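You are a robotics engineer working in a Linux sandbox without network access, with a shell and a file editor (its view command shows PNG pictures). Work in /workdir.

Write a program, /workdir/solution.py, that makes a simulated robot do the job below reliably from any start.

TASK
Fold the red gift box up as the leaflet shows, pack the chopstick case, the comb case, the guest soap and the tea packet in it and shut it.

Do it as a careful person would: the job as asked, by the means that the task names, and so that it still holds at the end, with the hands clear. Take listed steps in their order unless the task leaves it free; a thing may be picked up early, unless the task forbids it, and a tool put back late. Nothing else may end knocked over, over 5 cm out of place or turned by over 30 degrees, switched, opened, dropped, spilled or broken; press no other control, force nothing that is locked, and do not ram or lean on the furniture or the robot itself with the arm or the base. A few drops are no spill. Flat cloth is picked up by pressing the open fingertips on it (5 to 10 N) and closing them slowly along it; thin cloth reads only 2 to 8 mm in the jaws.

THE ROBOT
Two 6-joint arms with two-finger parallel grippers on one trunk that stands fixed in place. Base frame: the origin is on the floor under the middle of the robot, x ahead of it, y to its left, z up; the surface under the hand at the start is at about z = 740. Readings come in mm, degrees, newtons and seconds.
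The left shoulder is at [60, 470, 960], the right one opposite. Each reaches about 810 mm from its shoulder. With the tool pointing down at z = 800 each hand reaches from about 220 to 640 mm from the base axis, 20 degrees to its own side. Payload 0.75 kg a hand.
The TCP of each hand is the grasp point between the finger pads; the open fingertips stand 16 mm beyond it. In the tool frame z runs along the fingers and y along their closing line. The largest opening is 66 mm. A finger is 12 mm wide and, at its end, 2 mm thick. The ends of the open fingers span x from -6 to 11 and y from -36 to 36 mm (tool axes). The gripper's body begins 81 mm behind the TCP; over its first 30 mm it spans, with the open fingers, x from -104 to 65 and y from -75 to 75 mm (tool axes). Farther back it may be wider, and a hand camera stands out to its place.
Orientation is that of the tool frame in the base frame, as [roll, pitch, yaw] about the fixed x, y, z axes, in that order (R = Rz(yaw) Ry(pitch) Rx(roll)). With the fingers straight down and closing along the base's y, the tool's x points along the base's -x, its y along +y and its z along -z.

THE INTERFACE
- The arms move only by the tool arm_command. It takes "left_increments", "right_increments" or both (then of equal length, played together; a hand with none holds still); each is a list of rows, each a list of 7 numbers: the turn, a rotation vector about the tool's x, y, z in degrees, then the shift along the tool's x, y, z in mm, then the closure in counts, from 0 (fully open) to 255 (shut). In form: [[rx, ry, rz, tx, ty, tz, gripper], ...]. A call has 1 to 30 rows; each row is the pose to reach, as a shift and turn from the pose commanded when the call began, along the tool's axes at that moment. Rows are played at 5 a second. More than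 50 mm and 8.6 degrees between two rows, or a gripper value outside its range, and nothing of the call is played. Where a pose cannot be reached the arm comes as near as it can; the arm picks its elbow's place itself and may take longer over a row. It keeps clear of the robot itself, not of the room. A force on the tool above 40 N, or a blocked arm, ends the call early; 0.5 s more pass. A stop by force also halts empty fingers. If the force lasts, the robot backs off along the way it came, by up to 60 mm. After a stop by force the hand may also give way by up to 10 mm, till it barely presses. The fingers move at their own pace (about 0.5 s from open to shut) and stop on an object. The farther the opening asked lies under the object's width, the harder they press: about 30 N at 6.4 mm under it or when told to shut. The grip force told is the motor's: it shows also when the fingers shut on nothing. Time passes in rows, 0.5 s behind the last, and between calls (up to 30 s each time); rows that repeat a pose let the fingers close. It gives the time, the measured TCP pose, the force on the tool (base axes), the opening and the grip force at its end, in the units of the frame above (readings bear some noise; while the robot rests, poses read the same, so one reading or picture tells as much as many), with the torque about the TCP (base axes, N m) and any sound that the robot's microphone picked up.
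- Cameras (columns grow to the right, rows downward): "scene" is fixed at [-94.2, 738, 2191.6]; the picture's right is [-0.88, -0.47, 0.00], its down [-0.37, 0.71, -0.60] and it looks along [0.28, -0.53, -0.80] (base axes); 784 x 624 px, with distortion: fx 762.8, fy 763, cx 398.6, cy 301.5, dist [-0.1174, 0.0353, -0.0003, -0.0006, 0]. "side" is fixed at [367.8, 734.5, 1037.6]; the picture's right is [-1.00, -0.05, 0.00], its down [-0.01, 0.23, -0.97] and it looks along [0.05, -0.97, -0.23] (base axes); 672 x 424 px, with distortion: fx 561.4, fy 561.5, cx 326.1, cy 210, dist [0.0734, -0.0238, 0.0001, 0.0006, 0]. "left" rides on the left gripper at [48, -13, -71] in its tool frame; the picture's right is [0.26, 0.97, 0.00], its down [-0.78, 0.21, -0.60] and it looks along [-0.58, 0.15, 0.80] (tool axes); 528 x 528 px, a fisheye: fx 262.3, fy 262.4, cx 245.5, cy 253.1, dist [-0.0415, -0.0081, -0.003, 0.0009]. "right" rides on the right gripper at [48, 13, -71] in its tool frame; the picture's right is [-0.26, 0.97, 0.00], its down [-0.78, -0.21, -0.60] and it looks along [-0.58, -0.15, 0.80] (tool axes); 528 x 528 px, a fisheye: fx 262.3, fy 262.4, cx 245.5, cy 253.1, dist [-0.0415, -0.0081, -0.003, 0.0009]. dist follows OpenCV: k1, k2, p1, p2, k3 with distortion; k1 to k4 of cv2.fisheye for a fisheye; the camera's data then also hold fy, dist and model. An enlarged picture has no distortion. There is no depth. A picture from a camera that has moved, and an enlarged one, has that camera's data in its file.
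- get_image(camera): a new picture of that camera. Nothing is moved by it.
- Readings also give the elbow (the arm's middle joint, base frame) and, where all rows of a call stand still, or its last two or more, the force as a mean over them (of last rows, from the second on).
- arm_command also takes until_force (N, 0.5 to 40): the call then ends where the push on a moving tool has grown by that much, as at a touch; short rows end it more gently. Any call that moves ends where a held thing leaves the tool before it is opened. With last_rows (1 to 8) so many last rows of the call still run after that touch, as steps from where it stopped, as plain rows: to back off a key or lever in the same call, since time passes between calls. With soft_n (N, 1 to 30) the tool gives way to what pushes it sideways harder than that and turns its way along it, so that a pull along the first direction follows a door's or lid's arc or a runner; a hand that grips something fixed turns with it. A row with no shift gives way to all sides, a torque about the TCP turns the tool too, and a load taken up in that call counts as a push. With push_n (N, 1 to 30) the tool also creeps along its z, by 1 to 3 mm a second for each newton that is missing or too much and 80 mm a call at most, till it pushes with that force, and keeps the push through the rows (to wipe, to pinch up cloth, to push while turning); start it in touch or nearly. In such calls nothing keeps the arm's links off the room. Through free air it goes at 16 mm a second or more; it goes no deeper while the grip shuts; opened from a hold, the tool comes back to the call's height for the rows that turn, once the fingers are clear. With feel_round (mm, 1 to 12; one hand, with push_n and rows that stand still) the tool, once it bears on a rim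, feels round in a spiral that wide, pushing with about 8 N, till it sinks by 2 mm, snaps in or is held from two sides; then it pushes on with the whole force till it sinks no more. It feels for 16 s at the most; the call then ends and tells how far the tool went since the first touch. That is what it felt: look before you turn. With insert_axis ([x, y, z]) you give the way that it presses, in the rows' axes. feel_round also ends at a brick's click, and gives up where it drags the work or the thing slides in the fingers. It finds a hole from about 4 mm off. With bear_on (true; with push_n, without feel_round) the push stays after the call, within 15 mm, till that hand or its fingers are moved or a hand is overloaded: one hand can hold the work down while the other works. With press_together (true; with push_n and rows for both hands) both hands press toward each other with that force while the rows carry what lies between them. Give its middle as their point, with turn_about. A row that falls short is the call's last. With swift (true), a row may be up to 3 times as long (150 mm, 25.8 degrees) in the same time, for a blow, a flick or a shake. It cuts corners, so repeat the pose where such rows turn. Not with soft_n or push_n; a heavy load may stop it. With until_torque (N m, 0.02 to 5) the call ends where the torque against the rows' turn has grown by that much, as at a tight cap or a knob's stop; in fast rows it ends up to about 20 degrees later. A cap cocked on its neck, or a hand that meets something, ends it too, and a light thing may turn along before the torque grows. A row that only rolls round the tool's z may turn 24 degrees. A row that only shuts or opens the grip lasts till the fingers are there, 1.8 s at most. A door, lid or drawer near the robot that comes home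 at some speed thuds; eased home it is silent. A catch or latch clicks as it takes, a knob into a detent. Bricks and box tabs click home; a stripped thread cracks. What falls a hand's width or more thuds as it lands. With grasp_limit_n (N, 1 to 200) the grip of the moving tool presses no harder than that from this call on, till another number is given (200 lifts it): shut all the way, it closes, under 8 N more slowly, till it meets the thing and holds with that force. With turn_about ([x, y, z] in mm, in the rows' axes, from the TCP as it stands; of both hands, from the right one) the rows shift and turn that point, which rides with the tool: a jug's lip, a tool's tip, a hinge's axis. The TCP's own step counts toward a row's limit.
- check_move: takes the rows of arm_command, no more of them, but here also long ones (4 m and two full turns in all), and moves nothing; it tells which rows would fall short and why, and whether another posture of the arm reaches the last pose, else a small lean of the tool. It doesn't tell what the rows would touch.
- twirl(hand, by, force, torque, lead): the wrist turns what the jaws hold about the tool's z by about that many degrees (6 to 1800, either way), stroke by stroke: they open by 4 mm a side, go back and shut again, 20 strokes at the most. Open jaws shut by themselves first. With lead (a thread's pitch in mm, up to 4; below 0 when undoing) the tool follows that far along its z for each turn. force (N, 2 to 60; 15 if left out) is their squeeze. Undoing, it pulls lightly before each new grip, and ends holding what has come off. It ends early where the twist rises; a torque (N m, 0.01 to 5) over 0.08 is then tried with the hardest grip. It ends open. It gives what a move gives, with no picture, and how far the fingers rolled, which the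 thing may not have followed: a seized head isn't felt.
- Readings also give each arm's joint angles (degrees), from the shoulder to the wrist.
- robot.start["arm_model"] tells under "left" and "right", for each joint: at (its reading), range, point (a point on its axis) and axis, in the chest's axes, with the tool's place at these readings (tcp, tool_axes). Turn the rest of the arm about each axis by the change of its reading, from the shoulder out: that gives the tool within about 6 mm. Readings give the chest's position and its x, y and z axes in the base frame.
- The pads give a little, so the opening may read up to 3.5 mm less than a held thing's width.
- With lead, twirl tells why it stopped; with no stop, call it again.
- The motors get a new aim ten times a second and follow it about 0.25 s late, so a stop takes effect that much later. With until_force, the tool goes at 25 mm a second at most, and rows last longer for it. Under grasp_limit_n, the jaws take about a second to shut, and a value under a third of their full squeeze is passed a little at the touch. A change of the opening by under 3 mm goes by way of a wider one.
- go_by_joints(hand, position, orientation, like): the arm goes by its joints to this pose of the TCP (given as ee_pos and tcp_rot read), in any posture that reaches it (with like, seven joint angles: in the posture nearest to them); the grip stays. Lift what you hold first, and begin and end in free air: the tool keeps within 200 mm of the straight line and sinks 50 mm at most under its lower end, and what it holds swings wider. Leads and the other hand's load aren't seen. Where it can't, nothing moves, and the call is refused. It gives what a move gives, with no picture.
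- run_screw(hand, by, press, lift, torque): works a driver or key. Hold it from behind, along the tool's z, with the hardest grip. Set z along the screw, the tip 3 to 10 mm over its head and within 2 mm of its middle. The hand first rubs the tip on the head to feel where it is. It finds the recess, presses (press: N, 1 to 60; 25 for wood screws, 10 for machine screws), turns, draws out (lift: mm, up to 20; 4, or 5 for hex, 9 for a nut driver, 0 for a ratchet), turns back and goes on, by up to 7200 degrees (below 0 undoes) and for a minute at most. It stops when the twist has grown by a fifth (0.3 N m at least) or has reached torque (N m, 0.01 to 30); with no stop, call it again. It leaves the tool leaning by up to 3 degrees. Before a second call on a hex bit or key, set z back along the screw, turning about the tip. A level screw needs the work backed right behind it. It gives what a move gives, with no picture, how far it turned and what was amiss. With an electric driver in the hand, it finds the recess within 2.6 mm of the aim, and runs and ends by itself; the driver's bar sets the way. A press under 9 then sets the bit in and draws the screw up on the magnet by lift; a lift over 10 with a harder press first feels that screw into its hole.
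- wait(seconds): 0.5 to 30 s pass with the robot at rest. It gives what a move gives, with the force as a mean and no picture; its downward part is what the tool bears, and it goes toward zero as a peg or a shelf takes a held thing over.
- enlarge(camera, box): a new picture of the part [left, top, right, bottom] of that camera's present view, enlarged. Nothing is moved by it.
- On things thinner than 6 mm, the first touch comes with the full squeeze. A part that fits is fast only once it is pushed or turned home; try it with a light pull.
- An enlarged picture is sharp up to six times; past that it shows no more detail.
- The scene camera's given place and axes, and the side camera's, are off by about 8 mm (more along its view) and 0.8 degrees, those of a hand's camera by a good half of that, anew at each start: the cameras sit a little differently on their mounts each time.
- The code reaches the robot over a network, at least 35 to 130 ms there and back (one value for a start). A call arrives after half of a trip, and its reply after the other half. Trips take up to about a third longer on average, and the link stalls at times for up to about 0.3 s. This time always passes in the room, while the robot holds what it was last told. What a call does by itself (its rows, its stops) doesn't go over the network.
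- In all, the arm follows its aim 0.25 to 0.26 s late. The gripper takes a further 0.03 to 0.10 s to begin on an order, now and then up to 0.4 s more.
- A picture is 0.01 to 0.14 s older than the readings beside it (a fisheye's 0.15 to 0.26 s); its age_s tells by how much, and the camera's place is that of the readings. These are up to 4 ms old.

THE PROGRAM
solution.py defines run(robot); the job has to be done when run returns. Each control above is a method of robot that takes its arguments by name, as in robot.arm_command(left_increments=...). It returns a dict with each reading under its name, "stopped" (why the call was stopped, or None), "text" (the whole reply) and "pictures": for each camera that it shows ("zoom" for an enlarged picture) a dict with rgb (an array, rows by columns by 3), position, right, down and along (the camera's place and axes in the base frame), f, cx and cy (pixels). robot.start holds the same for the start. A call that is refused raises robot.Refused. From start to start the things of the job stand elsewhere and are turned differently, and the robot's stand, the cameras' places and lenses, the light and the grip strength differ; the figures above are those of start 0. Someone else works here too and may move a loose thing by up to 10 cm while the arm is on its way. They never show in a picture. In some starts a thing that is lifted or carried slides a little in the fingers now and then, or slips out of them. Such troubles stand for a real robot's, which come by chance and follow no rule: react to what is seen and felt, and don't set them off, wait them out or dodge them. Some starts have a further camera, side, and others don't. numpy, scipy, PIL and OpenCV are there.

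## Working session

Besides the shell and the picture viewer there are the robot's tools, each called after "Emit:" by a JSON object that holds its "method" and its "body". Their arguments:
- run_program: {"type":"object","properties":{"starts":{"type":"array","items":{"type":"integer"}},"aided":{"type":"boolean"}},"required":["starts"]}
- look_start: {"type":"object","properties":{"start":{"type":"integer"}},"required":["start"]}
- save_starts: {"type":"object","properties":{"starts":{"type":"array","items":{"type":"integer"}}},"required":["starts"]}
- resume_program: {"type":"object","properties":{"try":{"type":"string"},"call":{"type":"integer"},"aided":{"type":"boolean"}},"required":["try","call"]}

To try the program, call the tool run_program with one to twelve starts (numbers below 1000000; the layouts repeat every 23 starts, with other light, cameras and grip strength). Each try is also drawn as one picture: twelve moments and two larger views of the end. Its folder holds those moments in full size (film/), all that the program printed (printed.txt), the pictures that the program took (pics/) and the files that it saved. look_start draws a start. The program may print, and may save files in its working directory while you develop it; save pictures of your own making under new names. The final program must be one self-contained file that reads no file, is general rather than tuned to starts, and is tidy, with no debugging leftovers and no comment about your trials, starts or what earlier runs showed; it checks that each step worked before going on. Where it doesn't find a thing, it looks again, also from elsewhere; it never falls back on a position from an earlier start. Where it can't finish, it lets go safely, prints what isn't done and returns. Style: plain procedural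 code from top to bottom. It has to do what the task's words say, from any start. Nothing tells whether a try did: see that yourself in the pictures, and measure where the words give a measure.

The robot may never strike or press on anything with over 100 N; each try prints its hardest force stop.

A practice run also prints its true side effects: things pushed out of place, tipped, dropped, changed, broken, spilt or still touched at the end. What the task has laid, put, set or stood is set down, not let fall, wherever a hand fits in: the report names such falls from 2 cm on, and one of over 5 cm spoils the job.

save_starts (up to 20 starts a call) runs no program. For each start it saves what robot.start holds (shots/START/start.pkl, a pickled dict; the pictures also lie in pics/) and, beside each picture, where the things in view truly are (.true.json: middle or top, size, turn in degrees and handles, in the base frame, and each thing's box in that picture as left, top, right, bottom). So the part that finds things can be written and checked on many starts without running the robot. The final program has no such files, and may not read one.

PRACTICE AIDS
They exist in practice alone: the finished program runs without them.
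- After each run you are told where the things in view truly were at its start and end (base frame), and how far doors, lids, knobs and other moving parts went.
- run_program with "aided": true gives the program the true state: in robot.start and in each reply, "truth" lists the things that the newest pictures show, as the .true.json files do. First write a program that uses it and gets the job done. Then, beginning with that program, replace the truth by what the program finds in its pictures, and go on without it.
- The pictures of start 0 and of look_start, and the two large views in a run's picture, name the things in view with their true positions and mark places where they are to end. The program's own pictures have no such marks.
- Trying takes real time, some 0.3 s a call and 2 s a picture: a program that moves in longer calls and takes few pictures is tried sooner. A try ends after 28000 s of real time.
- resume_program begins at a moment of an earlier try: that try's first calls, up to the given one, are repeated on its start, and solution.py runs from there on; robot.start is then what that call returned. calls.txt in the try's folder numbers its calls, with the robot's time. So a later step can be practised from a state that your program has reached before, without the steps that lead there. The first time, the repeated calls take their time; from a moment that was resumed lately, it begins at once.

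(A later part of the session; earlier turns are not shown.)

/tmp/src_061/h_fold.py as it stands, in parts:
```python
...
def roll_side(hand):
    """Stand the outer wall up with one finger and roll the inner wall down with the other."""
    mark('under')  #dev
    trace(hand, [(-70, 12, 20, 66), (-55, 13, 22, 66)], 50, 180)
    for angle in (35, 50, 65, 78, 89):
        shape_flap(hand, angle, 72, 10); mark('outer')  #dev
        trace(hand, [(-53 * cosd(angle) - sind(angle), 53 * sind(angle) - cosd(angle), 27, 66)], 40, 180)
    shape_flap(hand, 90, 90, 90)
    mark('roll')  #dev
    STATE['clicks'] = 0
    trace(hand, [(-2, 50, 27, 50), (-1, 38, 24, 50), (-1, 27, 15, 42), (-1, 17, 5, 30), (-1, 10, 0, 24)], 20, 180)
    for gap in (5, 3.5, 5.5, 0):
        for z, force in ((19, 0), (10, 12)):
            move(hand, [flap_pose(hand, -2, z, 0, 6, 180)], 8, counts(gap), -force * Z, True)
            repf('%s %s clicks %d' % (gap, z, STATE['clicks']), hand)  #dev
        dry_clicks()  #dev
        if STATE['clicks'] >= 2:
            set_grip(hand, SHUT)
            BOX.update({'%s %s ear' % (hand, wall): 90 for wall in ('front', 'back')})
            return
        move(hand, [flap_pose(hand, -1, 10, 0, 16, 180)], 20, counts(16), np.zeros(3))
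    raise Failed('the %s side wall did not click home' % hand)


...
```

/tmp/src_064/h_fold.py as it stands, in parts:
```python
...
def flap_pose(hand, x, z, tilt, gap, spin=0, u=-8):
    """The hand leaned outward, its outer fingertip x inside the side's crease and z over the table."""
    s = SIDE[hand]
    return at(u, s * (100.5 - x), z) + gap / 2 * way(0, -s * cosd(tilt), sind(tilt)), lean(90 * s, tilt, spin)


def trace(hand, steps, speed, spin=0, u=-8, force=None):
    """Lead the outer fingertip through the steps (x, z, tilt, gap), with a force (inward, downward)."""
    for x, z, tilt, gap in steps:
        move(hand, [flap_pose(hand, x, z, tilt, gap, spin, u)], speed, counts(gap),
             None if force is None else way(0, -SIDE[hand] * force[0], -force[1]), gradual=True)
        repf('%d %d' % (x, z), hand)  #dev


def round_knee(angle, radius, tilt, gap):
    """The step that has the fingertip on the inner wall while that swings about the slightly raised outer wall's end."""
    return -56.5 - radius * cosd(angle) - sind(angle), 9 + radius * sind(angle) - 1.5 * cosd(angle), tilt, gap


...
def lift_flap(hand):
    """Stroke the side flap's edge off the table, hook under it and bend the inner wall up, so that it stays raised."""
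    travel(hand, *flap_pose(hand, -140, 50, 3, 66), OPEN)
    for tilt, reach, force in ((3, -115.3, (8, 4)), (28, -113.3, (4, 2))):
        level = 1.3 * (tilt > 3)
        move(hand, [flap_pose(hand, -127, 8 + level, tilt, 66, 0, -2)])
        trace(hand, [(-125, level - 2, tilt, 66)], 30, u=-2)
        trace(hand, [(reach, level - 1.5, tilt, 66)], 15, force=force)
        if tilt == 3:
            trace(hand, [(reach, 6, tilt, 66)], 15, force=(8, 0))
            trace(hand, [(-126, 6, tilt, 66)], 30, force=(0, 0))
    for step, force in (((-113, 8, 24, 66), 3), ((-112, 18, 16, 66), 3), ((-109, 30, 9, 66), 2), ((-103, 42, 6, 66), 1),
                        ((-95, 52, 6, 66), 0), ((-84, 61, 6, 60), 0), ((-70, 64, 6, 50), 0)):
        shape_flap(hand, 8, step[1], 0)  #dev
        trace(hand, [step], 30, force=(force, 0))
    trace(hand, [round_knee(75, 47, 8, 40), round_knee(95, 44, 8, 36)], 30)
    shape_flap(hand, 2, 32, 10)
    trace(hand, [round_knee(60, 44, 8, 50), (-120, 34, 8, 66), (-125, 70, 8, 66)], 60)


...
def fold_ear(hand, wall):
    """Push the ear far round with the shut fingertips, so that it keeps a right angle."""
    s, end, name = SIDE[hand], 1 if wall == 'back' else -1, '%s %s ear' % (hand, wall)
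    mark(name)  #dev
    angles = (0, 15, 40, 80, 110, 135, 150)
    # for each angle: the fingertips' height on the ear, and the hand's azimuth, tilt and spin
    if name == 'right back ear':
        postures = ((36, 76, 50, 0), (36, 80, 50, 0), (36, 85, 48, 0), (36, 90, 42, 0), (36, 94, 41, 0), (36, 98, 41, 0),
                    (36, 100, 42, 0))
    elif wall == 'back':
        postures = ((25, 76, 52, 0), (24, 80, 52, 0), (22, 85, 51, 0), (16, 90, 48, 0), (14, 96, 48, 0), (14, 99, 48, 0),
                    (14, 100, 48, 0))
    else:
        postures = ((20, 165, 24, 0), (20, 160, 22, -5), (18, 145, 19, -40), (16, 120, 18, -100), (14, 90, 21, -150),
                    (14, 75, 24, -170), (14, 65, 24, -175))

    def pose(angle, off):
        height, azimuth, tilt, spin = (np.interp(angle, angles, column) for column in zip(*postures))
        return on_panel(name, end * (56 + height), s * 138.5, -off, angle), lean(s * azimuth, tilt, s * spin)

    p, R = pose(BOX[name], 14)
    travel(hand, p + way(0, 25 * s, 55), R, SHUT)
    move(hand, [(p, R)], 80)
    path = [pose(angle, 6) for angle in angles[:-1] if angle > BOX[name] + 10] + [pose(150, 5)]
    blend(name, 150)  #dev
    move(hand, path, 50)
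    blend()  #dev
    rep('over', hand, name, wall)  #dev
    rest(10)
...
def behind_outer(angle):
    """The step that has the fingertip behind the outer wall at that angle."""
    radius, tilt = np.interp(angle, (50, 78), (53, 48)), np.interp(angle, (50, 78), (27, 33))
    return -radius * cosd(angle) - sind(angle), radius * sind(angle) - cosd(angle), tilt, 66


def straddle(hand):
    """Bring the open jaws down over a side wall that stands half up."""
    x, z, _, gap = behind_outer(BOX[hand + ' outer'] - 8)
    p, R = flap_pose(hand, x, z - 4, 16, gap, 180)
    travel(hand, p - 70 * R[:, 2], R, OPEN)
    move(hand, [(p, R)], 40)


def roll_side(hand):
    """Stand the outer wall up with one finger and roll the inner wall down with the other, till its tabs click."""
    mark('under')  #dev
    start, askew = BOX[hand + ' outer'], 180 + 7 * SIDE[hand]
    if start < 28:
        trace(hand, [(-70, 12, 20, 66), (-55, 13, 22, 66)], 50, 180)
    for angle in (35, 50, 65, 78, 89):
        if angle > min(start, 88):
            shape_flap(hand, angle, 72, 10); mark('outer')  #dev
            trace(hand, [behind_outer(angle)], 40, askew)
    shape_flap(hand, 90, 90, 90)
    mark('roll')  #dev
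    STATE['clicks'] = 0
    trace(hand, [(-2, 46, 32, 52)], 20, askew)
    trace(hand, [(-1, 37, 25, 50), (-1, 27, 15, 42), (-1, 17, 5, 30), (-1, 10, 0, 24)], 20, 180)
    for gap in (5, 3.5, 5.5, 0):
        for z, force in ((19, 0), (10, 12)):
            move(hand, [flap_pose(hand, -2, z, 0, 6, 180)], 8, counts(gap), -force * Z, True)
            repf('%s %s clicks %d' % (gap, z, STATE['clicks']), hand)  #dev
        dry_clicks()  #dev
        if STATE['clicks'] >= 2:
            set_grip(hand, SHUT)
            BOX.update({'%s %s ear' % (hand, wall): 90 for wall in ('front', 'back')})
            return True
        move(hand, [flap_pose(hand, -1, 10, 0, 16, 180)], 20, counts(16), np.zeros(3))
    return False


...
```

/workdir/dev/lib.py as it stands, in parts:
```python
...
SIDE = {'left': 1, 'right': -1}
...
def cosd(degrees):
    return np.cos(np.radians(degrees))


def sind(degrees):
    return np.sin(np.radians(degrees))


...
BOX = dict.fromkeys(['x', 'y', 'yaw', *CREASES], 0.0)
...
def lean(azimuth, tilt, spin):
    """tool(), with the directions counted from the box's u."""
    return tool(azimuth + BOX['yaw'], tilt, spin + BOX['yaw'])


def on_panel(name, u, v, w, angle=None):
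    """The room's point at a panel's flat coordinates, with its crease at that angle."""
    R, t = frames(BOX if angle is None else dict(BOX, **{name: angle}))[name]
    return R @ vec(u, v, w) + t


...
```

```bash
cd /workdir; ls runs | tail -30 | tr '\n' ' '; echo; for s in 89; do sed -n '/CHECKPOINT fold_left_wing/,$p' runs/064_start$s/dev.txt | grep -v follow | cut -c1-220; done
```

```text
060_start62 060_start65 060_start66 060_start67 061_start69 061_start70 061_start71 061_start72 061_start73 061_start74 061_start75 061_start76 061_start77 061_start78 061_start79 061_start80 062_start78 063_start71 064_start81 064_start82 064_start83 064_start84 064_start85 064_start86 064_start87 064_start88 064_start89 064_start90 064_start91 064_start96 
CHECKPOINT fold_left_wing 607
  [623] out [ 26.6 165.5 142.3] F [ 6.4 -4.5 -5.9] Lwing=88.7 lid=-1.9? back=85.5 [345.0, -29.0, 741.0] -1.0 0 gap 0.0
[627 1159s] look left n634/752 [349.1 -28.5  -0.2] err [ 0.9 -1.7  1. ] back 86/86 Lwing 88/?
CHECKPOINT fold_right_wing 627
[640 1186s] look right n802/931 [349.  -28.6  -0.2] err [ 0.7 -1.9  0.9] back 86/86
  [656] out [  27.3 -164.1  142.5] F [ 7.   1.8 -5.6] Rwing=87.3 lid=-2.2? back=85.5 [345.0, -30.0, 741.0] -1.0 0 gap 0.0
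[660 1221s] look right n785/890 [349.1 -29.5  -0.6] err [ 0.8 -1.8  0.5] back 86/86 Rwing 88/?
CHECKPOINT close_box 660
  MOVED 664 knurled post [415.0, 345.0, 780.0] 90.0 -> [325.0, 345.0, 780.0] 90.0
  MOVED 664 knurled post [325.0, 345.0, 780.0] 90.0 -> [415.0, 345.0, 780.0] 90.0
  MOVED 665 knurled post [415.0, 345.0, 780.0] 90.0 -> [325.0, 345.0, 780.0] 90.0
  MOVED 665 knurled post [325.0, 345.0, 780.0] 90.0 -> [415.0, 345.0, 780.0] 90.0
  MOVED 666 knurled post [415.0, 345.0, 780.0] 90.0 -> [325.0, 345.0, 780.0] 90.0
  MOVED 666 knurled post [325.0, 345.0, 780.0] 90.0 -> [415.0, 345.0, 780.0] 90.0
  MOVED 667 knurled post [415.0, 345.0, 780.0] 90.0 -> [325.0, 345.0, 780.0] 90.0
  MOVED 667 knurled post [325.0, 345.0, 780.0] 90.0 -> [415.0, 345.0, 780.0] 90.0
  MOVED 668 knurled post [415.0, 345.0, 780.0] 90.0 -> [325.0, 345.0, 780.0] 90.0
  MOVED 668 knurled post [325.0, 345.0, 780.0] 90.0 -> [415.0, 345.0, 780.0] 90.0
[668 1236s] look left n610/728 [349.  -29.6  -0.5] err [ 0.7 -1.9  0.7] back 86/? Lbackear 81/90
  [671] steer 94 46 [ 61.1   8.2 164.7] F [16.1 -9.5 -4.8] lid=0.1 tuck=51.4 Lwing=88.6 Rwing=87.3 back=85.5 front=85.1? [345.0, -30.0, 741.0] -1.0 0 gap 63.5
  [672] steer 82 58 [ 36.1  10.6 154.4] F [12.8 -7.9 -2.7] lid=12.5 tuck=65.8 Lwing=88.6 Rwing=87.3 back=85.5 front=85.1? [345.0, -30.0, 741.0] -1.0 0 gap 63.8
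  [673] steer 74 74 [ 22.2  10.4 145.2] F [11.3 -8.6 -0.8] lid=17.6 tuck=81.7 Lwing=88.6 Rwing=87.3 back=85.9 front=85.1? [345.0, -30.0, 741.0] -1.0 0 gap 65.2
  [674] steer 66 88 [ 10.6   8.1 134.6] F [ 7.3 -7.1 -0.1] lid=25.1 tuck=94.8 Lwing=88.6 Rwing=87.3 back=86.4 front=85.1 [344.0, -30.0, 741.0] -1.0 0 gap 58.2
  [675] steer 60 98 [  3.    7.5 125.6] F [ 8.6 -8.9 -0.1] lid=28.2 tuck=106.7 Lwing=88.6 Rwing=87.3 back=86.9 front=85.1 [340.0, -29.0, 741.0] -1.0 0 gap 54.3
  [678] backed [66.2 -5.  35.6] F [-5.1 -4.   3.2]  [340.0, -29.0, 741.0] -1.0 0 gap 40.4
  BOXMOVED 679 steer 50 [340.0, -29.0, 741.0] -1.0 -> [333.0, -29.0, 741.0] -1.0 0
  MOVED 679 chopstick case [327.0, -33.0, 768.0] -91.0 -> [323.0, -32.0, 768.0] -91.0
  MOVED 679 comb case [341.0, -30.0, 750.0] -1.0 -> [337.0, -29.0, 750.0] -1.0
  MOVED 679 guest soap [340.0, 24.0, 751.0] -2.0 -> [336.0, 25.0, 751.0] -2.0
  MOVED 679 tea packet [338.0, -82.0, 751.0] 179.0 -> [333.0, -81.0, 751.0] 179.0
  [679] steer 50 105 [ -6.3   8.1 114. ] F [  7.1 -10.8  -0.9] lid=31.7 tuck=122.5 Lwing=88.6 Rwing=87.2 back=88.0 front=85.1 [333.0, -29.0, 741.0] -1.0 0 gap 47.5
  [680] steer 40 107 [-10.3   8.1 102. ] F [-4.1  7.4  2.2] lid=30.6 tuck=127.0 Lwing=88.6 Rwing=87.2 back=89.3 front=85.1 [329.0, -28.0, 741.0] -1.0 0 gap 50.5
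  [681] steer 30 107 [-14.    8.9  88.5] F [-0.2  2.5  5.6] lid=33.8 tuck=129.3 Lwing=88.6 Rwing=87.2 back=91.4 front=85.1 [325.0, -28.0, 741.0] 0.0 0 gap 48.2
  BOXMOVED 682 steer 18 [325.0, -28.0, 741.0] 0.0 -> [318.0, -28.0, 741.0] 0.0 0
  MOVED 682 chopstick case [318.0, -32.0, 768.0] -91.0 -> [312.0, -32.0, 768.0] -90.0
  MOVED 682 comb case [331.0, -29.0, 750.0] 0.0 -> [325.0, -28.0, 750.0] 0.0
  MOVED 682 guest soap [329.0, 25.0, 751.0] -2.0 -> [323.0, 26.0, 751.0] -2.0
  MOVED 682 tea packet [328.0, -81.0, 751.0] -180.0 -> [322.0, -81.0, 751.0] -180.0
  [682] steer 18 105 [-17.3   9.4  74.4] F [0.7 0.6 5.6] lid=39.6 tuck=129.9 Lwing=88.6 Rwing=87.3 back=91.4 front=85.1 [318.0, -28.0, 741.0] 0.0 0 gap 47.7
[686 1264s] entered | ([318.0, -28.0, 741.0], 0.0, 0) back=91 front=85 Lbackear=90? Lfrontear=90? Linner=90 Louter=90? Ltop=91 Lwing=89 lid=37 Rbackear=90 Rfrontear=90? Rinner=89? Router=90? Rtop=91 Rwing=87 tuck=118
  BOXMOVED 687 press [318.0, -28.0, 741.0] 0.0 -> [305.0, -29.0, 741.0] -1.0 0
  MOVED 687 chopstick case [312.0, -32.0, 768.0] -90.0 -> [300.0, -34.0, 768.0] -91.0
  MOVED 687 comb case [325.0, -28.0, 750.0] 0.0 -> [312.0, -30.0, 750.0] -1.0
  MOVED 687 guest soap [323.0, 26.0, 751.0] -2.0 -> [312.0, 24.0, 751.0] -3.0
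  MOVED 687 tea packet [322.0, -81.0, 751.0] -180.0 -> [309.0, -83.0, 751.0] 179.0
  [687] press 13 [-25.3   6.7  75.8] F [-0.5  6.2  8.6] lid=23.9 tuck=98.6 Lwing=88.6 Rwing=87.3 back=91.4 front=85.1 [305.0, -29.0, 741.0] -1.0 0 gap 59.2
  BOXMOVED 688 press [305.0, -29.0, 741.0] -1.0 -> [298.0, -28.0, 741.0] -4.0 0
  MOVED 688 chopstick case [300.0, -34.0, 768.0] -91.0 -> [293.0, -32.0, 768.0] -94.0
  MOVED 688 comb case [312.0, -30.0, 750.0] -1.0 -> [305.0, -29.0, 750.0] -4.0
  MOVED 688 guest soap [312.0, 24.0, 751.0] -3.0 -> [307.0, 25.0, 751.0] -5.0
  MOVED 688 tea packet [309.0, -83.0, 751.0] 179.0 -> [300.0, -81.0, 751.0] 177.0
  [688] press 7 [-31.3   7.3  74.8] F [-2.1  6.6 10.2] lid=20.0 tuck=107.4 Lwing=88.6 Rwing=87.3 back=91.4 front=85.1 [298.0, -28.0, 741.0] -4.0 0 gap 66.2
  [689] press -1 [-29.    5.   80.3] F [-3.7  9.8 19.3] lid=12.8 tuck=107.1 Lwing=88.6 Rwing=87.3 back=91.3 front=85.1 [298.0, -28.0, 741.0] -4.0 0 gap 66.2
[694 1291s] pressed | ([298.0, -29.0, 741.0], -4.0, 0) back=91 front=85 Lbackear=90 Lfrontear=90? Linner=90 Louter=90? Ltop=90 Lwing=88 lid=13 Rbackear=90? Rfrontear=90? Rinner=89? Router=90? Rtop=91 Rwing=87 tuck=107
  BOXMOVED 695 press [298.0, -29.0, 741.0] -4.0 -> [287.0, -25.0, 741.0] -2.0 0
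  MOVED 695 chopstick case [292.0, -33.0, 769.0] -94.0 -> [282.0, -29.0, 768.0] -92.0
  MOVED 695 comb case [305.0, -30.0, 750.0] -4.0 -> [294.0, -26.0, 750.0] -3.0
  MOVED 695 guest soap [307.0, 24.0, 751.0] -5.0 -> [295.0, 28.0, 751.0] -4.0
  MOVED 695 tea packet [300.0, -82.0, 751.0] 177.0 -> [290.0, -78.0, 751.0] 178.0
[700 1300s] look right n575/812 [297.3 -24.7   1. ] err [ 7.  -2.   3.1] back 92/91 lid 103/8 tuck 85/65
  BOXMOVED 702 press [287.0, -25.0, 741.0] -2.0 -> [317.0, 0.0, 741.0] -3.0 0
  MOVED 702 chopstick case [282.0, -29.0, 768.0] -92.0 -> [311.0, -4.0, 768.0] -93.0
  MOVED 702 comb case [294.0, -26.0, 750.0] -3.0 -> [324.0, -1.0, 750.0] -3.0
  MOVED 702 guest soap [295.0, 28.0, 751.0] -4.0 -> [325.0, 53.0, 751.0] -5.0
  MOVED 702 tea packet [290.0, -78.0, 751.0] 178.0 -> [319.0, -53.0, 751.0] 178.0
  MOVED 702 knurled post [415.0, 345.0, 780.0] 90.0 -> [325.0, 345.0, 780.0] 90.0
  MOVED 702 knurled post [325.0, 345.0, 780.0] 90.0 -> [415.0, 345.0, 780.0] 90.0
  MOVED 703 knurled post [415.0, 345.0, 780.0] 90.0 -> [325.0, 345.0, 780.0] 90.0
  MOVED 703 knurled post [325.0, 345.0, 780.0] 90.0 -> [415.0, 345.0, 780.0] 90.0
  MOVED 704 knurled post [415.0, 345.0, 780.0] 90.0 -> [325.0, 345.0, 780.0] 90.0
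  MOVED 704 knurled post [325.0, 345.0, 780.0] 90.0 -> [415.0, 345.0, 780.0] 90.0
  MOVED 705 knurled post [415.0, 345.0, 780.0] 90.0 -> [325.0, 345.0, 780.0] 90.0
  MOVED 705 knurled post [325.0, 345.0, 780.0] 90.0 -> [415.0, 345.0, 780.0] 90.0
[705 1328s] look left n505/604 [320.9   0.4  -2.4] err [ 0.6 -1.9  0.7] back 88/? lid 91/? tuck 85/63 Lfrontear 82/90
```

```bash
cd /workdir; for r in runs/064_* runs/061_*; do if grep -q 'steer' $r/dev.txt; then echo == $r; grep -E 'steer|backed' $r/dev.txt | head -10 | cut -c1-200; fi; done | head -90
```

```text
== runs/064_start85
  [611] steer 93 46 [ 57.    9.  164.4] F [ 18.5 -12.2  -5.4] lid=2.1 tuck=49.2 Lwing=90.6 Rwing=88.9 back=86.1 front=85.4? [344.0, -40.0, 741.0] -1.0 0 gap 63.8
  [612] steer 82 58 [ 35.4  10.3 154.6] F [15.5 -9.5 -3.2] lid=12.6 tuck=65.0 Lwing=90.6 Rwing=88.9 back=86.1 front=85.4? [344.0, -40.0, 741.0] -1.0 0 gap 63.9
  [613] steer 74 74 [ 20.1  10.9 144.7] F [ 6.9 -4.9 -1.9] lid=18.9 tuck=82.4 Lwing=90.6 Rwing=88.9 back=86.3 front=85.4 [343.0, -40.0, 741.0] 0.0 0 gap 61.0
  [614] steer 66 88 [  9.1   8.6 133.8] F [ 10.5 -10.1  -0.1] lid=26.0 tuck=94.8 Lwing=90.6 Rwing=88.9 back=86.5 front=85.4 [343.0, -40.0, 741.0] 0.0 0 gap 58.6
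  [615] steer 60 98 [  0.4   8.1 123.5] F [10.1 -9.4 -1. ] lid=32.2 tuck=103.8 Lwing=90.6 Rwing=88.9 back=87.1 front=85.4 [341.0, -40.0, 741.0] 0.0 0 gap 54.7
  [618] backed [65.3 -5.1 34.7] F [-7.4 -6.3  3.4]  [341.0, -40.0, 741.0] 0.0 0 gap 40.4
  [619] steer 50 105 [ -8.2   7.7 111.5] F [  7.3 -10.7   0.5] lid=41.1 tuck=112.1 Lwing=90.6 Rwing=88.9 back=87.2 front=85.4 [340.0, -40.0, 741.0] 0.0 0 gap 50.2
  [620] steer 40 107 [-15.4   8.  100.1] F [-3.6  5.5  3.5] lid=49.7 tuck=112.4 Lwing=90.6 Rwing=88.9 back=87.2 front=85.4 [340.0, -40.0, 741.0] 0.0 0 gap 50.3
  [621] steer 30 107 [-21.    7.7  86.4] F [-1.8  3.4  5.1] lid=59.9 tuck=112.5 Lwing=90.6 Rwing=88.9 back=87.2 front=85.4 [341.0, -40.0, 741.0] 0.0 0 gap 50.6
  [622] steer 18 105 [-24.8   8.2  70. ] F [ 0.5 -2.3  5.8] lid=72.0 tuck=112.5 Lwing=90.6 Rwing=88.9 back=87.2 front=85.4 [341.0, -40.0, 741.0] 0.0 0 gap 50.7
== runs/064_start89
  [671] steer 94 46 [ 61.1   8.2 164.7] F [16.1 -9.5 -4.8] lid=0.1 tuck=51.4 Lwing=88.6 Rwing=87.3 back=85.5 front=85.1? [345.0, -30.0, 741.0] -1.0 0 gap 63.5
  [672] steer 82 58 [ 36.1  10.6 154.4] F [12.8 -7.9 -2.7] lid=12.5 tuck=65.8 Lwing=88.6 Rwing=87.3 back=85.5 front=85.1? [345.0, -30.0, 741.0] -1.0 0 gap 63.8
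  [673] steer 74 74 [ 22.2  10.4 145.2] F [11.3 -8.6 -0.8] lid=17.6 tuck=81.7 Lwing=88.6 Rwing=87.3 back=85.9 front=85.1? [345.0, -30.0, 741.0] -1.0 0 gap 65.2
  [674] steer 66 88 [ 10.6   8.1 134.6] F [ 7.3 -7.1 -0.1] lid=25.1 tuck=94.8 Lwing=88.6 Rwing=87.3 back=86.4 front=85.1 [344.0, -30.0, 741.0] -1.0 0 gap 58.2
  [675] steer 60 98 [  3.    7.5 125.6] F [ 8.6 -8.9 -0.1] lid=28.2 tuck=106.7 Lwing=88.6 Rwing=87.3 back=86.9 front=85.1 [340.0, -29.0, 741.0] -1.0 0 gap 54.3
  [678] backed [66.2 -5.  35.6] F [-5.1 -4.   3.2]  [340.0, -29.0, 741.0] -1.0 0 gap 40.4
  BOXMOVED 679 steer 50 [340.0, -29.0, 741.0] -1.0 -> [333.0, -29.0, 741.0] -1.0 0
  [679] steer 50 105 [ -6.3   8.1 114. ] F [  7.1 -10.8  -0.9] lid=31.7 tuck=122.5 Lwing=88.6 Rwing=87.2 back=88.0 front=85.1 [333.0, -29.0, 741.0] -1.0 0 gap 47.5
  [680] steer 40 107 [-10.3   8.1 102. ] F [-4.1  7.4  2.2] lid=30.6 tuck=127.0 Lwing=88.6 Rwing=87.2 back=89.3 front=85.1 [329.0, -28.0, 741.0] -1.0 0 gap 50.5
  [681] steer 30 107 [-14.    8.9  88.5] F [-0.2  2.5  5.6] lid=33.8 tuck=129.3 Lwing=88.6 Rwing=87.2 back=91.4 front=85.1 [325.0, -28.0, 741.0] 0.0 0 gap 48.2
== runs/064_start91
  [648] steer 92 46 [ 54.6   9.  165.1] F [ 18.9 -10.6  -5.7] lid=1.8 tuck=51.5 Lwing=93.0 Rwing=88.2 back=87.0 front=85.8? [348.0, -33.0, 741.0] -1.0 0 gap 63.9
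  [649] steer 82 58 [ 34.4  11.5 154.4] F [14.9 -8.8 -3.4] lid=11.3 tuck=64.6 Lwing=93.0 Rwing=88.2 back=87.0 front=85.8? [348.0, -33.0, 741.0] -1.0 0 gap 63.4
  [650] steer 74 74 [ 19.8  11.3 144.6] F [ 6.8 -3.8  0.9] lid=17.6 tuck=80.7 Lwing=93.0 Rwing=88.2 back=87.1 front=85.8 [347.0, -33.0, 741.0] -1.0 0 gap 65.2
  [651] steer 66 88 [  7.1   9.2 132.5] F [11.2 -9.7 -0.9] lid=24.4 tuck=95.9 Lwing=93.0 Rwing=88.2 back=88.5 front=85.8 [345.0, -33.0, 741.0] -1.0 0 gap 57.9
  [652] steer 60 98 [ -0.    8.4 124.6] F [ 9.9 -9.8 -0.5] lid=30.2 tuck=103.0 Lwing=93.0 Rwing=88.2 back=88.6 front=85.8 [345.0, -33.0, 741.0] -1.0 0 gap 54.5
  [655] backed [63.4 -6.1 34.3] F [-8.4 -5.8  4.1]  [345.0, -33.0, 741.0] -1.0 0 gap 39.8
  [656] steer 50 105 [ -9.1   7.4 112.7] F [  9.  -12.1  -0.1] lid=39.4 tuck=109.6 Lwing=93.0 Rwing=88.2 back=88.9 front=85.8 [345.0, -33.0, 741.0] -1.0 0 gap 50.2
  [657] steer 40 107 [-15.5   7.3 100.7] F [-7.2 10.1  2. ] lid=47.8 tuck=111.5 Lwing=93.0 Rwing=88.2 back=88.9 front=85.8 [345.0, -33.0, 741.0] -1.0 0 gap 50.3
  [658] steer 30 107 [-21.7   7.1  86.4] F [ 1.2 -2.9  5. ] lid=58.7 tuck=111.8 Lwing=93.0 Rwing=88.2 back=88.9 front=85.8 [345.0, -33.0, 741.0] 0.0 0 gap 50.3
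  [659] steer 18 105 [-27.3   8.1  67.7] F [-0.2 -0.4  4.5] lid=73.2 tuck=109.7 Lwing=93.0 Rwing=88.2 back=88.9 front=85.8 [345.0, -33.0, 741.0] 0.0 0 gap 50.3
== runs/061_start70
  [599] steer 95 46 [ 61.3   8.5 166. ] F [ 17.4 -10.8  -4.9] lid=0.1 tuck=51.2 Lwing=87.2 Rwing=88.0 back=85.5 front=85.4? [344.0, -29.0, 741.0] -1.0 0 gap 66.0
  [600] steer 83 58 [ 38.5  11.3 155.1] F [14.4 -9.8 -3. ] lid=10.4 tuck=63.8 Lwing=87.2 Rwing=88.0 back=85.5 front=85.4? [344.0, -29.0, 741.0] -1.0 0 gap 66.0
  [601] steer 74 74 [ 21.5  10.7 144.9] F [12.6 -9.4 -2. ] lid=17.1 tuck=83.4 Lwing=87.2 Rwing=88.0 back=85.6 front=85.4? [342.0, -29.0, 741.0] 0.0 0 gap 62.3
  [602] steer 66 88 [  8.2   9.9 133.5] F [10.7 -9.9 -1.5] lid=25.8 tuck=95.4 Lwing=87.2 Rwing=88.0 back=86.0 front=85.4 [340.0, -29.0, 741.0] 0.0 0 gap 58.0
  [603] steer 60 98 [  2.4   8.5 125.3] F [ 9.1 -8.7 -0.1] lid=31.0 tuck=104.5 Lwing=87.2 Rwing=88.0 back=86.0 front=85.4 [340.0, -29.0, 741.0] 0.0 0 gap 54.7
  [606] backed [64.9 -4.7 35.7] F [-8.8 -6.1  3.6]  [340.0, -29.0, 741.0] 0.0 0 gap 40.2
  [607] steer 50 105 [ -8.8   7.7 112.1] F [ 6.3 -8.9 -0.3] lid=41.4 tuck=111.7 Lwing=87.2 Rwing=88.0 back=86.1 front=85.4 [338.0, -29.0, 741.0] 0.0 0 gap 49.8
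  [608] steer 40 107 [-13.5   6.1 101.2] F [-4.6  7.3  2.8] lid=48.7 tuck=115.1 Lwing=87.5 Rwing=88.0 back=86.1 front=85.4 [339.0, -29.0, 741.0] 0.0 0 gap 49.8
  [609] steer 30 107 [-21.5   7.2  85.5] F [-0.1 -2.2  6.2] lid=61.2 tuck=114.7 Lwing=87.7 Rwing=88.0 back=86.1 front=85.4 [339.0, -28.0, 741.0] 0.0 0 gap 50.0
  [610] steer 18 105 [-26.6   7.4  68. ] F [ 0.1 -2.9  5.8] lid=75.1 tuck=113.0 Lwing=87.8 Rwing=88.1 back=86.1 front=85.4 [339.0, -28.0, 741.0] 0.0 0 gap 50.0
== runs/061_start72
  [615] steer 95 46 [ 63.    8.9 167.3] F [18.3 -9.9 -5.7] lid=0.2 tuck=50.7 Lwing=87.7 Rwing=87.6 back=85.3 front=85.1? [355.0, -22.0, 741.0] -1.0 0 gap 64.0
  [616] steer 83 58 [ 39.4  10.9 156.7] F [13.9 -8.9 -3.7] lid=10.4 tuck=59.8 Lwing=87.7 Rwing=87.6 back=85.3 front=85.1? [354.0, -22.0, 741.0] 0.0 0 gap 63.8
  [617] steer 74 74 [ 20.7  11.  145.4] F [10.6 -7.1 -2. ] lid=18.4 tuck=79.0 Lwing=87.7 Rwing=87.6 back=86.2 front=85.1? [354.0, -22.0, 741.0] 0.0 0 gap 60.5
  [618] steer 66 88 [ 10.1   9.  134.8] F [10.9 -7.5 -0.2] lid=24.1 tuck=91.3 Lwing=87.7 Rwing=87.5 back=86.5 front=85.1 [354.0, -22.0, 741.0] 0.0 0 gap 60.5
  [619] steer 60 98 [  2.7   8.1 124.8] F [ 9.7 -9.1 -0.1] lid=29.5 tuck=104.5 Lwing=87.7 Rwing=87.5 back=86.8 front=85.1 [351.0, -22.0, 741.0] 0.0 0 gap 53.6
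  [622] backed [64.1 -3.5 34.9] F [-9.4 -7.7  3.6]  [351.0, -22.0, 741.0] 0.0 0 gap 40.1
  [623] steer 50 105 [ -7.5   7.6 113. ] F [ 4.5 -6.   0. ] lid=37.3 tuck=113.1 Lwing=87.7 Rwing=87.5 back=87.2 front=85.1 [348.0, -21.0, 741.0] 0.0 0 gap 50.3
  [624] steer 40 107 [-13.5   7.3  99.2] F [-5.3  7.1  2.9] lid=47.4 tuck=116.9 Lwing=87.7 Rwing=87.5 back=87.2 front=85.1 [348.0, -21.0, 741.0] 0.0 0 gap 50.3
  [625] steer 30 107 [-20.1   7.5  87.2] F [ 1.1 -2.1  4.6] lid=57.6 tuck=117.2 Lwing=87.7 Rwing=87.8 back=87.3 front=85.1 [348.0, -21.0, 741.0] 0.0 0 gap 50.3
  [626] steer 18 105 [-25.6   7.2  71.3] F [ 0.3 -2.7  4. ] lid=70.0 tuck=116.5 Lwing=87.8 Rwing=88.1 back=87.3 front=85.1 [348.0, -21.0, 741.0] 0.0 0 gap 50.4
== runs/061_start74
  [601] steer 93 46 [ 56.5  10.1 165. ] F [ 17.7 -10.3  -5.9] lid=2.3 tuck=51.3 Lwing=87.8 Rwing=88.0 back=86.0 front=86.2? [342.0, -31.0, 741.0] -1.0 0 gap 63.6
  [602] steer 81 58 [ 33.4  11.4 153.7] F [14.7 -9.8 -2.5] lid=13.4 tuck=65.0 Lwing=87.8 Rwing=87.9 back=86.0 front=86.2? [342.0, -31.0, 741.0] -1.0 0 gap 64.0
  [603] steer 74 74 [ 21.2  11.2 144.6] F [13.3 -8.9 -2.1] lid=18.3 tuck=82.7 Lwing=87.8 Rwing=87.9 back=86.4 front=86.2 [341.0, -31.0, 741.0] 0.0 0 gap 61.8
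  [604] steer 66 88 [  8.7  10.3 133.4] F [ 8.5 -9.6 -0.1] lid=24.8 tuck=97.0 Lwing=87.8 Rwing=87.9 back=86.9 front=86.2 [338.0, -31.0, 741.0] 0.0 0 gap 57.8
  [605] steer 60 98 [  2.8   8.6 123.4] F [ 5.2 -5.1  0.1] lid=28.1 tuck=109.8 Lwing=87.8 Rwing=87.9 back=87.1 front=86.2 [336.0, -31.0, 741.0] 0.0 0 gap 54.3
  [608] backed [62.9 -5.4 32.4] F [-9.3 -6.4  3.7]  [336.0, -31.0, 741.0] 0.0 0 gap 39.4
  [609] steer 50 105 [ -6.1   7.8 112.2] F [ 7.4 -9.7 -0.1] lid=34.2 tuck=120.0 Lwing=87.8 Rwing=87.9 back=87.4 front=86.2 [332.0, -31.0, 741.0] 0.0 0 gap 49.7
  [610] steer 40 107 [-13.6   8.4 100.5] F [-6.2 10.3  2.9] lid=44.0 tuck=121.4 Lwing=87.8 Rwing=87.9 back=87.4 front=86.2 [332.0, -30.0, 741.0] 0.0 0 gap 50.2
  [611] steer 30 107 [-19.8   8.1  87.5] F [ 1.3 -1.5  6.7] lid=54.6 tuck=121.8 Lwing=87.8 Rwing=87.9 back=87.4 front=86.2 [332.0, -30.0, 741.0] 0.0 0 gap 50.2
  [612] steer 18 105 [-25.5   7.6  70.1] F [-0.3 -1.3  6.5] lid=70.0 tuck=120.4 Lwing=87.8 Rwing=88.1 back=87.4 front=86.2 [332.0, -30.0, 741.0] 0.0 0 gap 50.2
== runs/061_start76
  [601] steer 94 46 [ 59.3  10.7 164.1] F [ 17.  -11.3  -5.5] lid=0.1 tuck=51.8 Lwing=87.7 Rwing=92.5 back=86.7 front=84.8? [343.0, -38.0, 741.0] 0.0 0 gap 63.5
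  [602] steer 82 58 [ 34.2  11.7 154.3] F [14.1 -8.8 -3.6] lid=12.2 tuck=63.0 Lwing=87.7 Rwing=92.5 back=86.8 front=84.8? [343.0, -38.0, 741.0] 0.0 0 gap 63.6
  [603] steer 74 74 [ 18.9  11.7 143.8] F [ 9.7 -5.6  0. ] lid=17.6 tuck=81.6 Lwing=87.7 Rwing=92.5 back=87.0 front=84.8 [342.0, -37.0, 741.0] 0.0 0 gap 64.9
  [604] steer 66 88 [  6.5  10.2 132.1] F [10.4 -8.3 -1.3] lid=22.8 tuck=96.9 Lwing=87.7 Rwing=92.5 back=87.9 front=84.8 [338.0, -37.0, 741.0] 0.0 0 gap 61.3
  [605] steer 60 98 [  1.    9.2 124.3] F [ 10.1 -10.   -0.3] lid=26.4 tuck=108.5 Lwing=87.7 Rwing=92.5 back=88.4 front=84.8 [336.0, -37.0, 741.0] 0.0 0 gap 54.4
  [608] backed [64.8 -7.5 32.9] F [-8.  -4.8  3.9]  [336.0, -37.0, 741.0] 0.0 0 gap 40.0
  [609] steer 50 105 [ -8.1   9.4 111.2] F [ 4.1 -5.2 -0.2] lid=33.1 tuck=120.4 Lwing=87.7 Rwing=92.5 back=89.0 front=84.8 [333.0, -37.0, 741.0] 0.0 0 gap 50.3
  [610] steer 40 107 [ -9.9   8.5 101.9] F [-6.3 10.2  3.5] lid=35.5 tuck=127.5 Lwing=87.7 Rwing=92.5 back=89.4 front=84.8 [331.0, -37.0, 741.0] 1.0 0 gap 48.9
  [611] steer 30 107 [-16.5   8.1  89.8] F [ 1.6 -1.4  7.4] lid=42.7 tuck=128.0 Lwing=87.7 Rwing=92.5 back=90.8 front=84.8 [330.0, -37.0, 741.0] 1.0 0 gap 49.8
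  [612] steer 18 105 [-22.7   7.5  72.1] F [ 1.1 -1.3  7.3] lid=59.9 tuck=130.0 Lwing=87.8 Rwing=92.5 back=90.8 front=84.8 [330.0, -37.0, 741.0] 1.0 0 gap 49.8
== runs/061_start80
  [633] steer 95 46 [ 62.3   7.6 163.3] F [ 16.2 -10.6  -5.9] lid=0.0 tuck=51.2 Lwing=86.8 Rwing=88.9 back=85.2 front=85.3? [353.0, -27.0, 741.0] 1.0 0 gap 65.9
  [634] steer 83 58 [ 39.2  10.4 152.3] F [13.1 -8.9 -4. ] lid=11.0 tuck=67.8 Lwing=86.8 Rwing=88.9 back=85.2 front=85.3? [353.0, -27.0, 741.0] 1.0 0 gap 65.9
  [635] steer 74 74 [ 20.9  10.1 143.8] F [11.5 -9.8 -1.8] lid=20.1 tuck=81.4 Lwing=86.8 Rwing=88.9 back=85.3 front=85.3? [353.0, -27.0, 741.0] 1.0 0 gap 62.2
  BOXMOVED 636 steer 66 [353.0, -27.0, 741.0] 1.0 -> [346.0, -27.0, 741.0] 2.0 0
  [636] steer 66 88 [  8.2   8.4 132.6] F [ 9.7 -9.8 -0.9] lid=26.5 tuck=98.9 Lwing=86.8 Rwing=88.8 back=85.7 front=85.3 [346.0, -27.0, 741.0] 2.0 0 gap 58.7
  [637] steer 60 98 [  0.4   7.2 122.8] F [ 8.1 -9.3 -1.4] lid=31.5 tuck=107.6 Lwing=86.8 Rwing=88.8 back=85.7 front=85.3 [346.0, -27.0, 741.0] 2.0 0 gap 54.6
  [640] backed [66.  -5.5 33.2] F [-7.2 -5.7  4.1]  [346.0, -27.0, 741.0] 2.0 0 gap 40.4
  [641] steer 50 105 [ -8.9   7.2 110.9] F [  7.2 -10.4   0.1] lid=41.1 tuck=114.7 Lwing=86.7 Rwing=88.8 back=85.8 front=85.3 [345.0, -27.0, 741.0] 2.0 0 gap 49.7
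  [642] steer 40 107 [-13.6   6.9 100.7] F [-4.5  8.4  2.9] lid=47.9 tuck=117.4 Lwing=87.4 Rwing=88.8 back=85.8 front=85.3 [345.0, -27.0, 741.0] 2.0 0 gap 49.9
  [643] steer 30 107 [-20.2   7.6  86.3] F [ 0.4 -2.1  5.1] lid=59.1 tuck=118.2 Lwing=87.7 Rwing=88.8 back=85.9 front=85.3 [345.0, -27.0, 741.0] 2.0 0 gap 50.1
```

```bash
cd /workdir; python3 - <<'E'
import re
def sub(f,a,b):
    s=open(f).read(); assert s.count(a)==1,(f,a,s.count(a)); open(f,'w').write(s.replace(a,b))
h='src/h_fold.py'
# A
sub(h,'''    radius, tilt = np.interp(angle, (50, 78), (53, 48)), np.interp(angle, (50, 78), (27, 33))
    return -radius * cosd(angle) - sind(angle), radius * sind(angle) - cosd(angle), tilt, 66
''','''    radius = np.interp(angle, (50, 78), (47, 51.5))
    return -radius * cosd(angle) - sind(angle), radius * sind(angle) - cosd(angle), 27, 66
''')
sub(h,'''    x, z, _, gap = behind_outer(BOX[hand + ' outer'] - 8)
    p, R = flap_pose(hand, x, z - 4, 16, gap, 180)
''','''    outer = BOX[hand + ' outer']
    p, R = flap_pose(hand, -57.2 * cosd(outer) - 4, max(5, 57.2 * sind(outer) - 13), 16, 66, 180)
''')
sub(h,"    start, askew = BOX[hand + ' outer'], 180 + 7 * SIDE[hand]\n","    start = BOX[hand + ' outer']\n")
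sub(h,"[(-70, 12, 20, 66), (-55, 13, 22, 66)]","[(-70, 7, 20, 66), (-54, 7, 22, 66)]")
sub(h,"[behind_outer(angle)], 40, askew)","[behind_outer(angle)], 40, 180)")
sub(h,'''    trace(hand, [(-2, 46, 32, 52)], 20, askew)
    trace(hand, [(-1, 37, 25, 50), (-1, 27''','''    trace(hand, [(-2, 50, 27, 50), (-1, 38, 24, 50), (-1, 27''')
# B
s=open(h).read()
a=s.index("    # for each angle: the fingertips' height on the ear"); b=s.index("    p, R = pose(BOX[name], 14)")
s=s[:a]+'''    # for each angle: the fingertips' distance from the crease and height on the ear, and the hand's azimuth, tilt and spin
    if name == 'right back ear':
        postures = ((41, 35, 76, 50, 0), (41, 35, 80, 50, -4), (42, 35, 89, 48, -10), (40, 35, 94, 43, -4),
                    (35, 36, 98, 43, 3), (32, 36, 101, 45, 5), (31, 36, 103, 46, 6))
    elif wall == 'back':
        postures = ((41, 25, 76, 52, 0), (41, 24, 80, 52, -4), (42, 23, 88, 51, -12), (40, 19, 91, 49, -8),
                    (35, 17, 96, 50, 0), (32, 17, 100, 51, 5), (31, 17, 102, 51, 6))
    else:
        postures = ((40, 20, 165, 24, 0), (40, 20, 160, 22, -5), (40, 18, 145, 19, -40), (40, 16, 120, 18, -100),
                    (40, 14, 90, 21, -150), (40, 14, 75, 24, -170), (40, 14, 65, 24, -175))

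    def pose(angle, off):
        radius, height, azimuth, tilt, spin = (np.interp(angle, angles, column) for column in zip(*postures))
        return on_panel(name, end * (56 + height), s * (98.5 + radius), -off, angle), lean(s * azimuth, tilt, s * spin)

'''+s[b:]
open(h,'w').write(s)
# C
sub(h,'''((-109, 30, 9, 66), 2), ((-103, 42, 6, 66), 1),
                        ((-95, 52, 6, 66), 0), ((-84, 61, 6, 60), 0), ((-70, 64, 6, 50), 0)):''','''((-109, 29, 8, 66), 2), ((-102, 39, 0, 66), 1),
                        ((-93, 47, -4, 66), 0), ((-82, 54, -6, 60), 0), ((-70, 58, -4, 50), 0)):''')
sub(h,"[round_knee(75, 47, 8, 40), round_knee(95, 44, 8, 36)]","[round_knee(75, 47, 4, 40), round_knee(95, 44, 8, 36)]")
E
cat dev/p1.py; cat dev/s5.py; grep -n "TABLE_EDGE\|PARK\b" src/*.py | head; sed -n '/CHECKPOINT/,$p' runs/064_start83/dev.txt | tail -32 | cut -c1-200
```

```text
import sys,glob,pickle,time,cv2,numpy as np
sys.path.insert(0,'/workdir/dev'); import lib; from lib import *
np.set_printoptions(precision=1,suppress=True,linewidth=200)
def load(f):
    d=pickle.load(open(f,'rb'))
    for p in d['pics']: p['rgb']=cv2.imdecode(p['rgb'],1)
    return d
def tbox(d):
    b=d['truth']['red gift box']; return dict(x=b['centre'][0],y=b['centre'][1],yaw=b['yaw']+90)
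def overlay(p,box,pose):
    im=np.ascontiguousarray((255*(p['rgb']/255.)**0.7).astype(np.uint8)[:,:,::-1]); R,t=rim_frames(box)
    px=np.int32(np.clip(project(p,np.einsum('nij,nj->ni',R,RIM_CORNER)+t,pose),-2000,2000)*16)
    for ring in np.split(px,np.flatnonzero(np.diff(RIM_PANEL))+1): cv2.polylines(im,[ring],True,(255,255,0),1,cv2.LINE_AA,4)
    return im
if __name__=='__main__':
  rng=np.random.default_rng(0)
  for r in sys.argv[1:]:
    fs=sorted(glob.glob('/workdir/runs/%s/dump_*.pkl'%r)); d=load(fs[0]); BOX.update(dict.fromkeys(BOX,0.),**tbox(d))
    z=d['pics'][0]; t0=time.process_time()
    x,C,n=match([z],{},[vec(10,10,10,.8,.8,.8)]); err=x[len(BOX):]; print(r,'scene',err,np.sqrt(np.diag(C))[len(BOX):],n,'%.2fs'%(time.process_time()-t0))
    for f in fs[1:]:
        d=load(f)
        if d['label']!='look': continue
        z=d['pics'][0]; z['pose']=corrected(z['pose'],err); T=tbox(d)
        BOX.update({k:v for k,v in d['BOX'].items() if k in BOX}); BOX.update(x=T['x']+rng.normal()*5,y=T['y']+rng.normal()*5,yaw=T['yaw']+rng.normal()*2)
        sp=dict.fromkeys(CREASES,3); sp.update(x=8,y=8,yaw=3.5,front=8,back=8); t0=time.process_time()
        x,C,n=match([z],sp,[np.full(6,1e-3)]); b=dict(zip(BOX,x)); sd=dict(zip(BOX,np.sqrt(np.diag(C))))
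        print('  %d %-16s n%3d'%(d['n'],d['mark'],n),vec(*[b[k]-T[k] for k in T]),' '.join('%s %.0f/%.0f'%(k.replace('left ','L').replace('right ','R'),b[k],d['truth'][k]['now']) for k in CREASES if k in d['truth'] and d['truth'][k]['n']>=d['n']-1 and abs(b[k]-d['truth'][k]['now'])>2.5),'%.2fs'%(time.process_time()-t0))
import sys; sys.path.insert(0,'/workdir/dev'); from p1 import *
A=np.arange(0,111,10)
for f in sorted(sum([glob.glob('/workdir/runs/%s/dump_*.pkl'%r) for r in sys.argv[2:]],[])):
    d=pickle.load(open(f,'rb'))
    if d['label']!='look': continue
    names=[n for n in d['loose'] if sys.argv[1] in n]
    if not names: continue
    d=load(f); name=names[0]; x=d['x']; k=list(BOX).index(name); BOX.update(zip(BOX,x)); c0=covered(d['pics'],x)
    print(f.split('/')[3][2:],d['n'],name,'true',d['truth'][name]['now'],'fit %.0f'%x[k],[round(covered(d['pics'],np.r_[x[:k],a,x[k+1:]])-c0) for a in A])
src/a_kin.py:13:TABLE, TABLE_EDGE = 740.0, 212
src/e_calib.py:5:PARK = {'right': vec(250, -400, 985)}
src/e_calib.py:26:    swing(hand, PARK[hand], tool(0, 0, 0), OPEN)
src/e_calib.py:38:        if not np.array_equal(place, PARK.get('left')):
src/e_calib.py:39:            PARK['left'] = place
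src/i_pack.py:82:    taken = np.vstack([busy, patch(TABLE_EDGE, TABLE_EDGE, -600, 400), loose_things(name)[:, :2], STATE['solid'][:, :2]])
src/m_main.py:11:    PARK['left'] = left_parks()[0]
src/m_main.py:13:        jump(hand, PARK[hand], tool(0, 0, 0))
  MOVED 546 knurled post [325.0, 345.0, 780.0] 90.0 -> [415.0, 345.0, 780.0] 90.0
  MOVED 547 knurled post [415.0, 345.0, 780.0] 90.0 -> [325.0, 345.0, 780.0] 90.0
  MOVED 547 knurled post [325.0, 345.0, 780.0] 90.0 -> [415.0, 345.0, 780.0] 90.0
  MOVED 548 knurled post [415.0, 345.0, 780.0] 90.0 -> [325.0, 345.0, 780.0] 90.0
  MOVED 548 knurled post [325.0, 345.0, 780.0] 90.0 -> [415.0, 345.0, 780.0] 90.0
  MOVED 549 knurled post [415.0, 345.0, 780.0] 90.0 -> [325.0, 345.0, 780.0] 90.0
  MOVED 549 knurled post [325.0, 345.0, 780.0] 90.0 -> [415.0, 345.0, 780.0] 90.0
  MOVED 550 knurled post [415.0, 345.0, 780.0] 90.0 -> [325.0, 345.0, 780.0] 90.0
  MOVED 550 knurled post [325.0, 345.0, 780.0] 90.0 -> [415.0, 345.0, 780.0] 90.0
  MOVED 551 knurled post [415.0, 345.0, 780.0] 90.0 -> [325.0, 345.0, 780.0] 90.0
  MOVED 551 knurled post [325.0, 345.0, 780.0] 90.0 -> [415.0, 345.0, 780.0] 90.0
  [551] find comb case 2 pics 0.70 0.93 [ 285.  -522.    74.5] err [-1.2  1.7 -1.1]
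Traceback (most recent call last):
  File "solution.py", line 2057, in run
    if phase(step.__name__): step()
                             ~~~~^^
  File "solution.py", line 1875, in pack_things
    transfer(name, lambda: packing_plan(name, (14, 8)))
    ~~~~~~~~^^^^^^^^^^^^^^^^^^^^^^^^^^^^^^^^^^^^^^^^^^^
  File "solution.py", line 1558, in transfer
    raise Failed('the %s does not stay in the hand' % name)
<run_path>.Failed: the comb case does not stay in the hand

  MOVED 552 knurled post [415.0, 345.0, 780.0] 90.0 -> [325.0, 345.0, 780.0] 90.0
  MOVED 552 knurled post [325.0, 345.0, 780.0] 90.0 -> [415.0, 345.0, 780.0] 90.0
  MOVED 553 knurled post [415.0, 345.0, 780.0] 90.0 -> [325.0, 345.0, 780.0] 90.0
  MOVED 553 knurled post [325.0, 345.0, 780.0] 90.0 -> [415.0, 345.0, 780.0] 90.0
  MOVED 554 knurled post [415.0, 345.0, 780.0] 90.0 -> [325.0, 345.0, 780.0] 90.0
  MOVED 554 knurled post [325.0, 345.0, 780.0] 90.0 -> [415.0, 345.0, 780.0] 90.0
  MOVED 555 knurled post [415.0, 345.0, 780.0] 90.0 -> [325.0, 345.0, 780.0] 90.0
  MOVED 555 knurled post [325.0, 345.0, 780.0] 90.0 -> [415.0, 345.0, 780.0] 90.0
[555 1017s] failed | ([345.0, -24.0, 741.0], 0.0, 0) back=86? front=86? Lbackear=90 Lfrontear=90 Linner=90 Louter=90 Ltop=90 Rbackear=90? Rfrontear=90? Rinner=92? Router=90? Rtop=89?
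```

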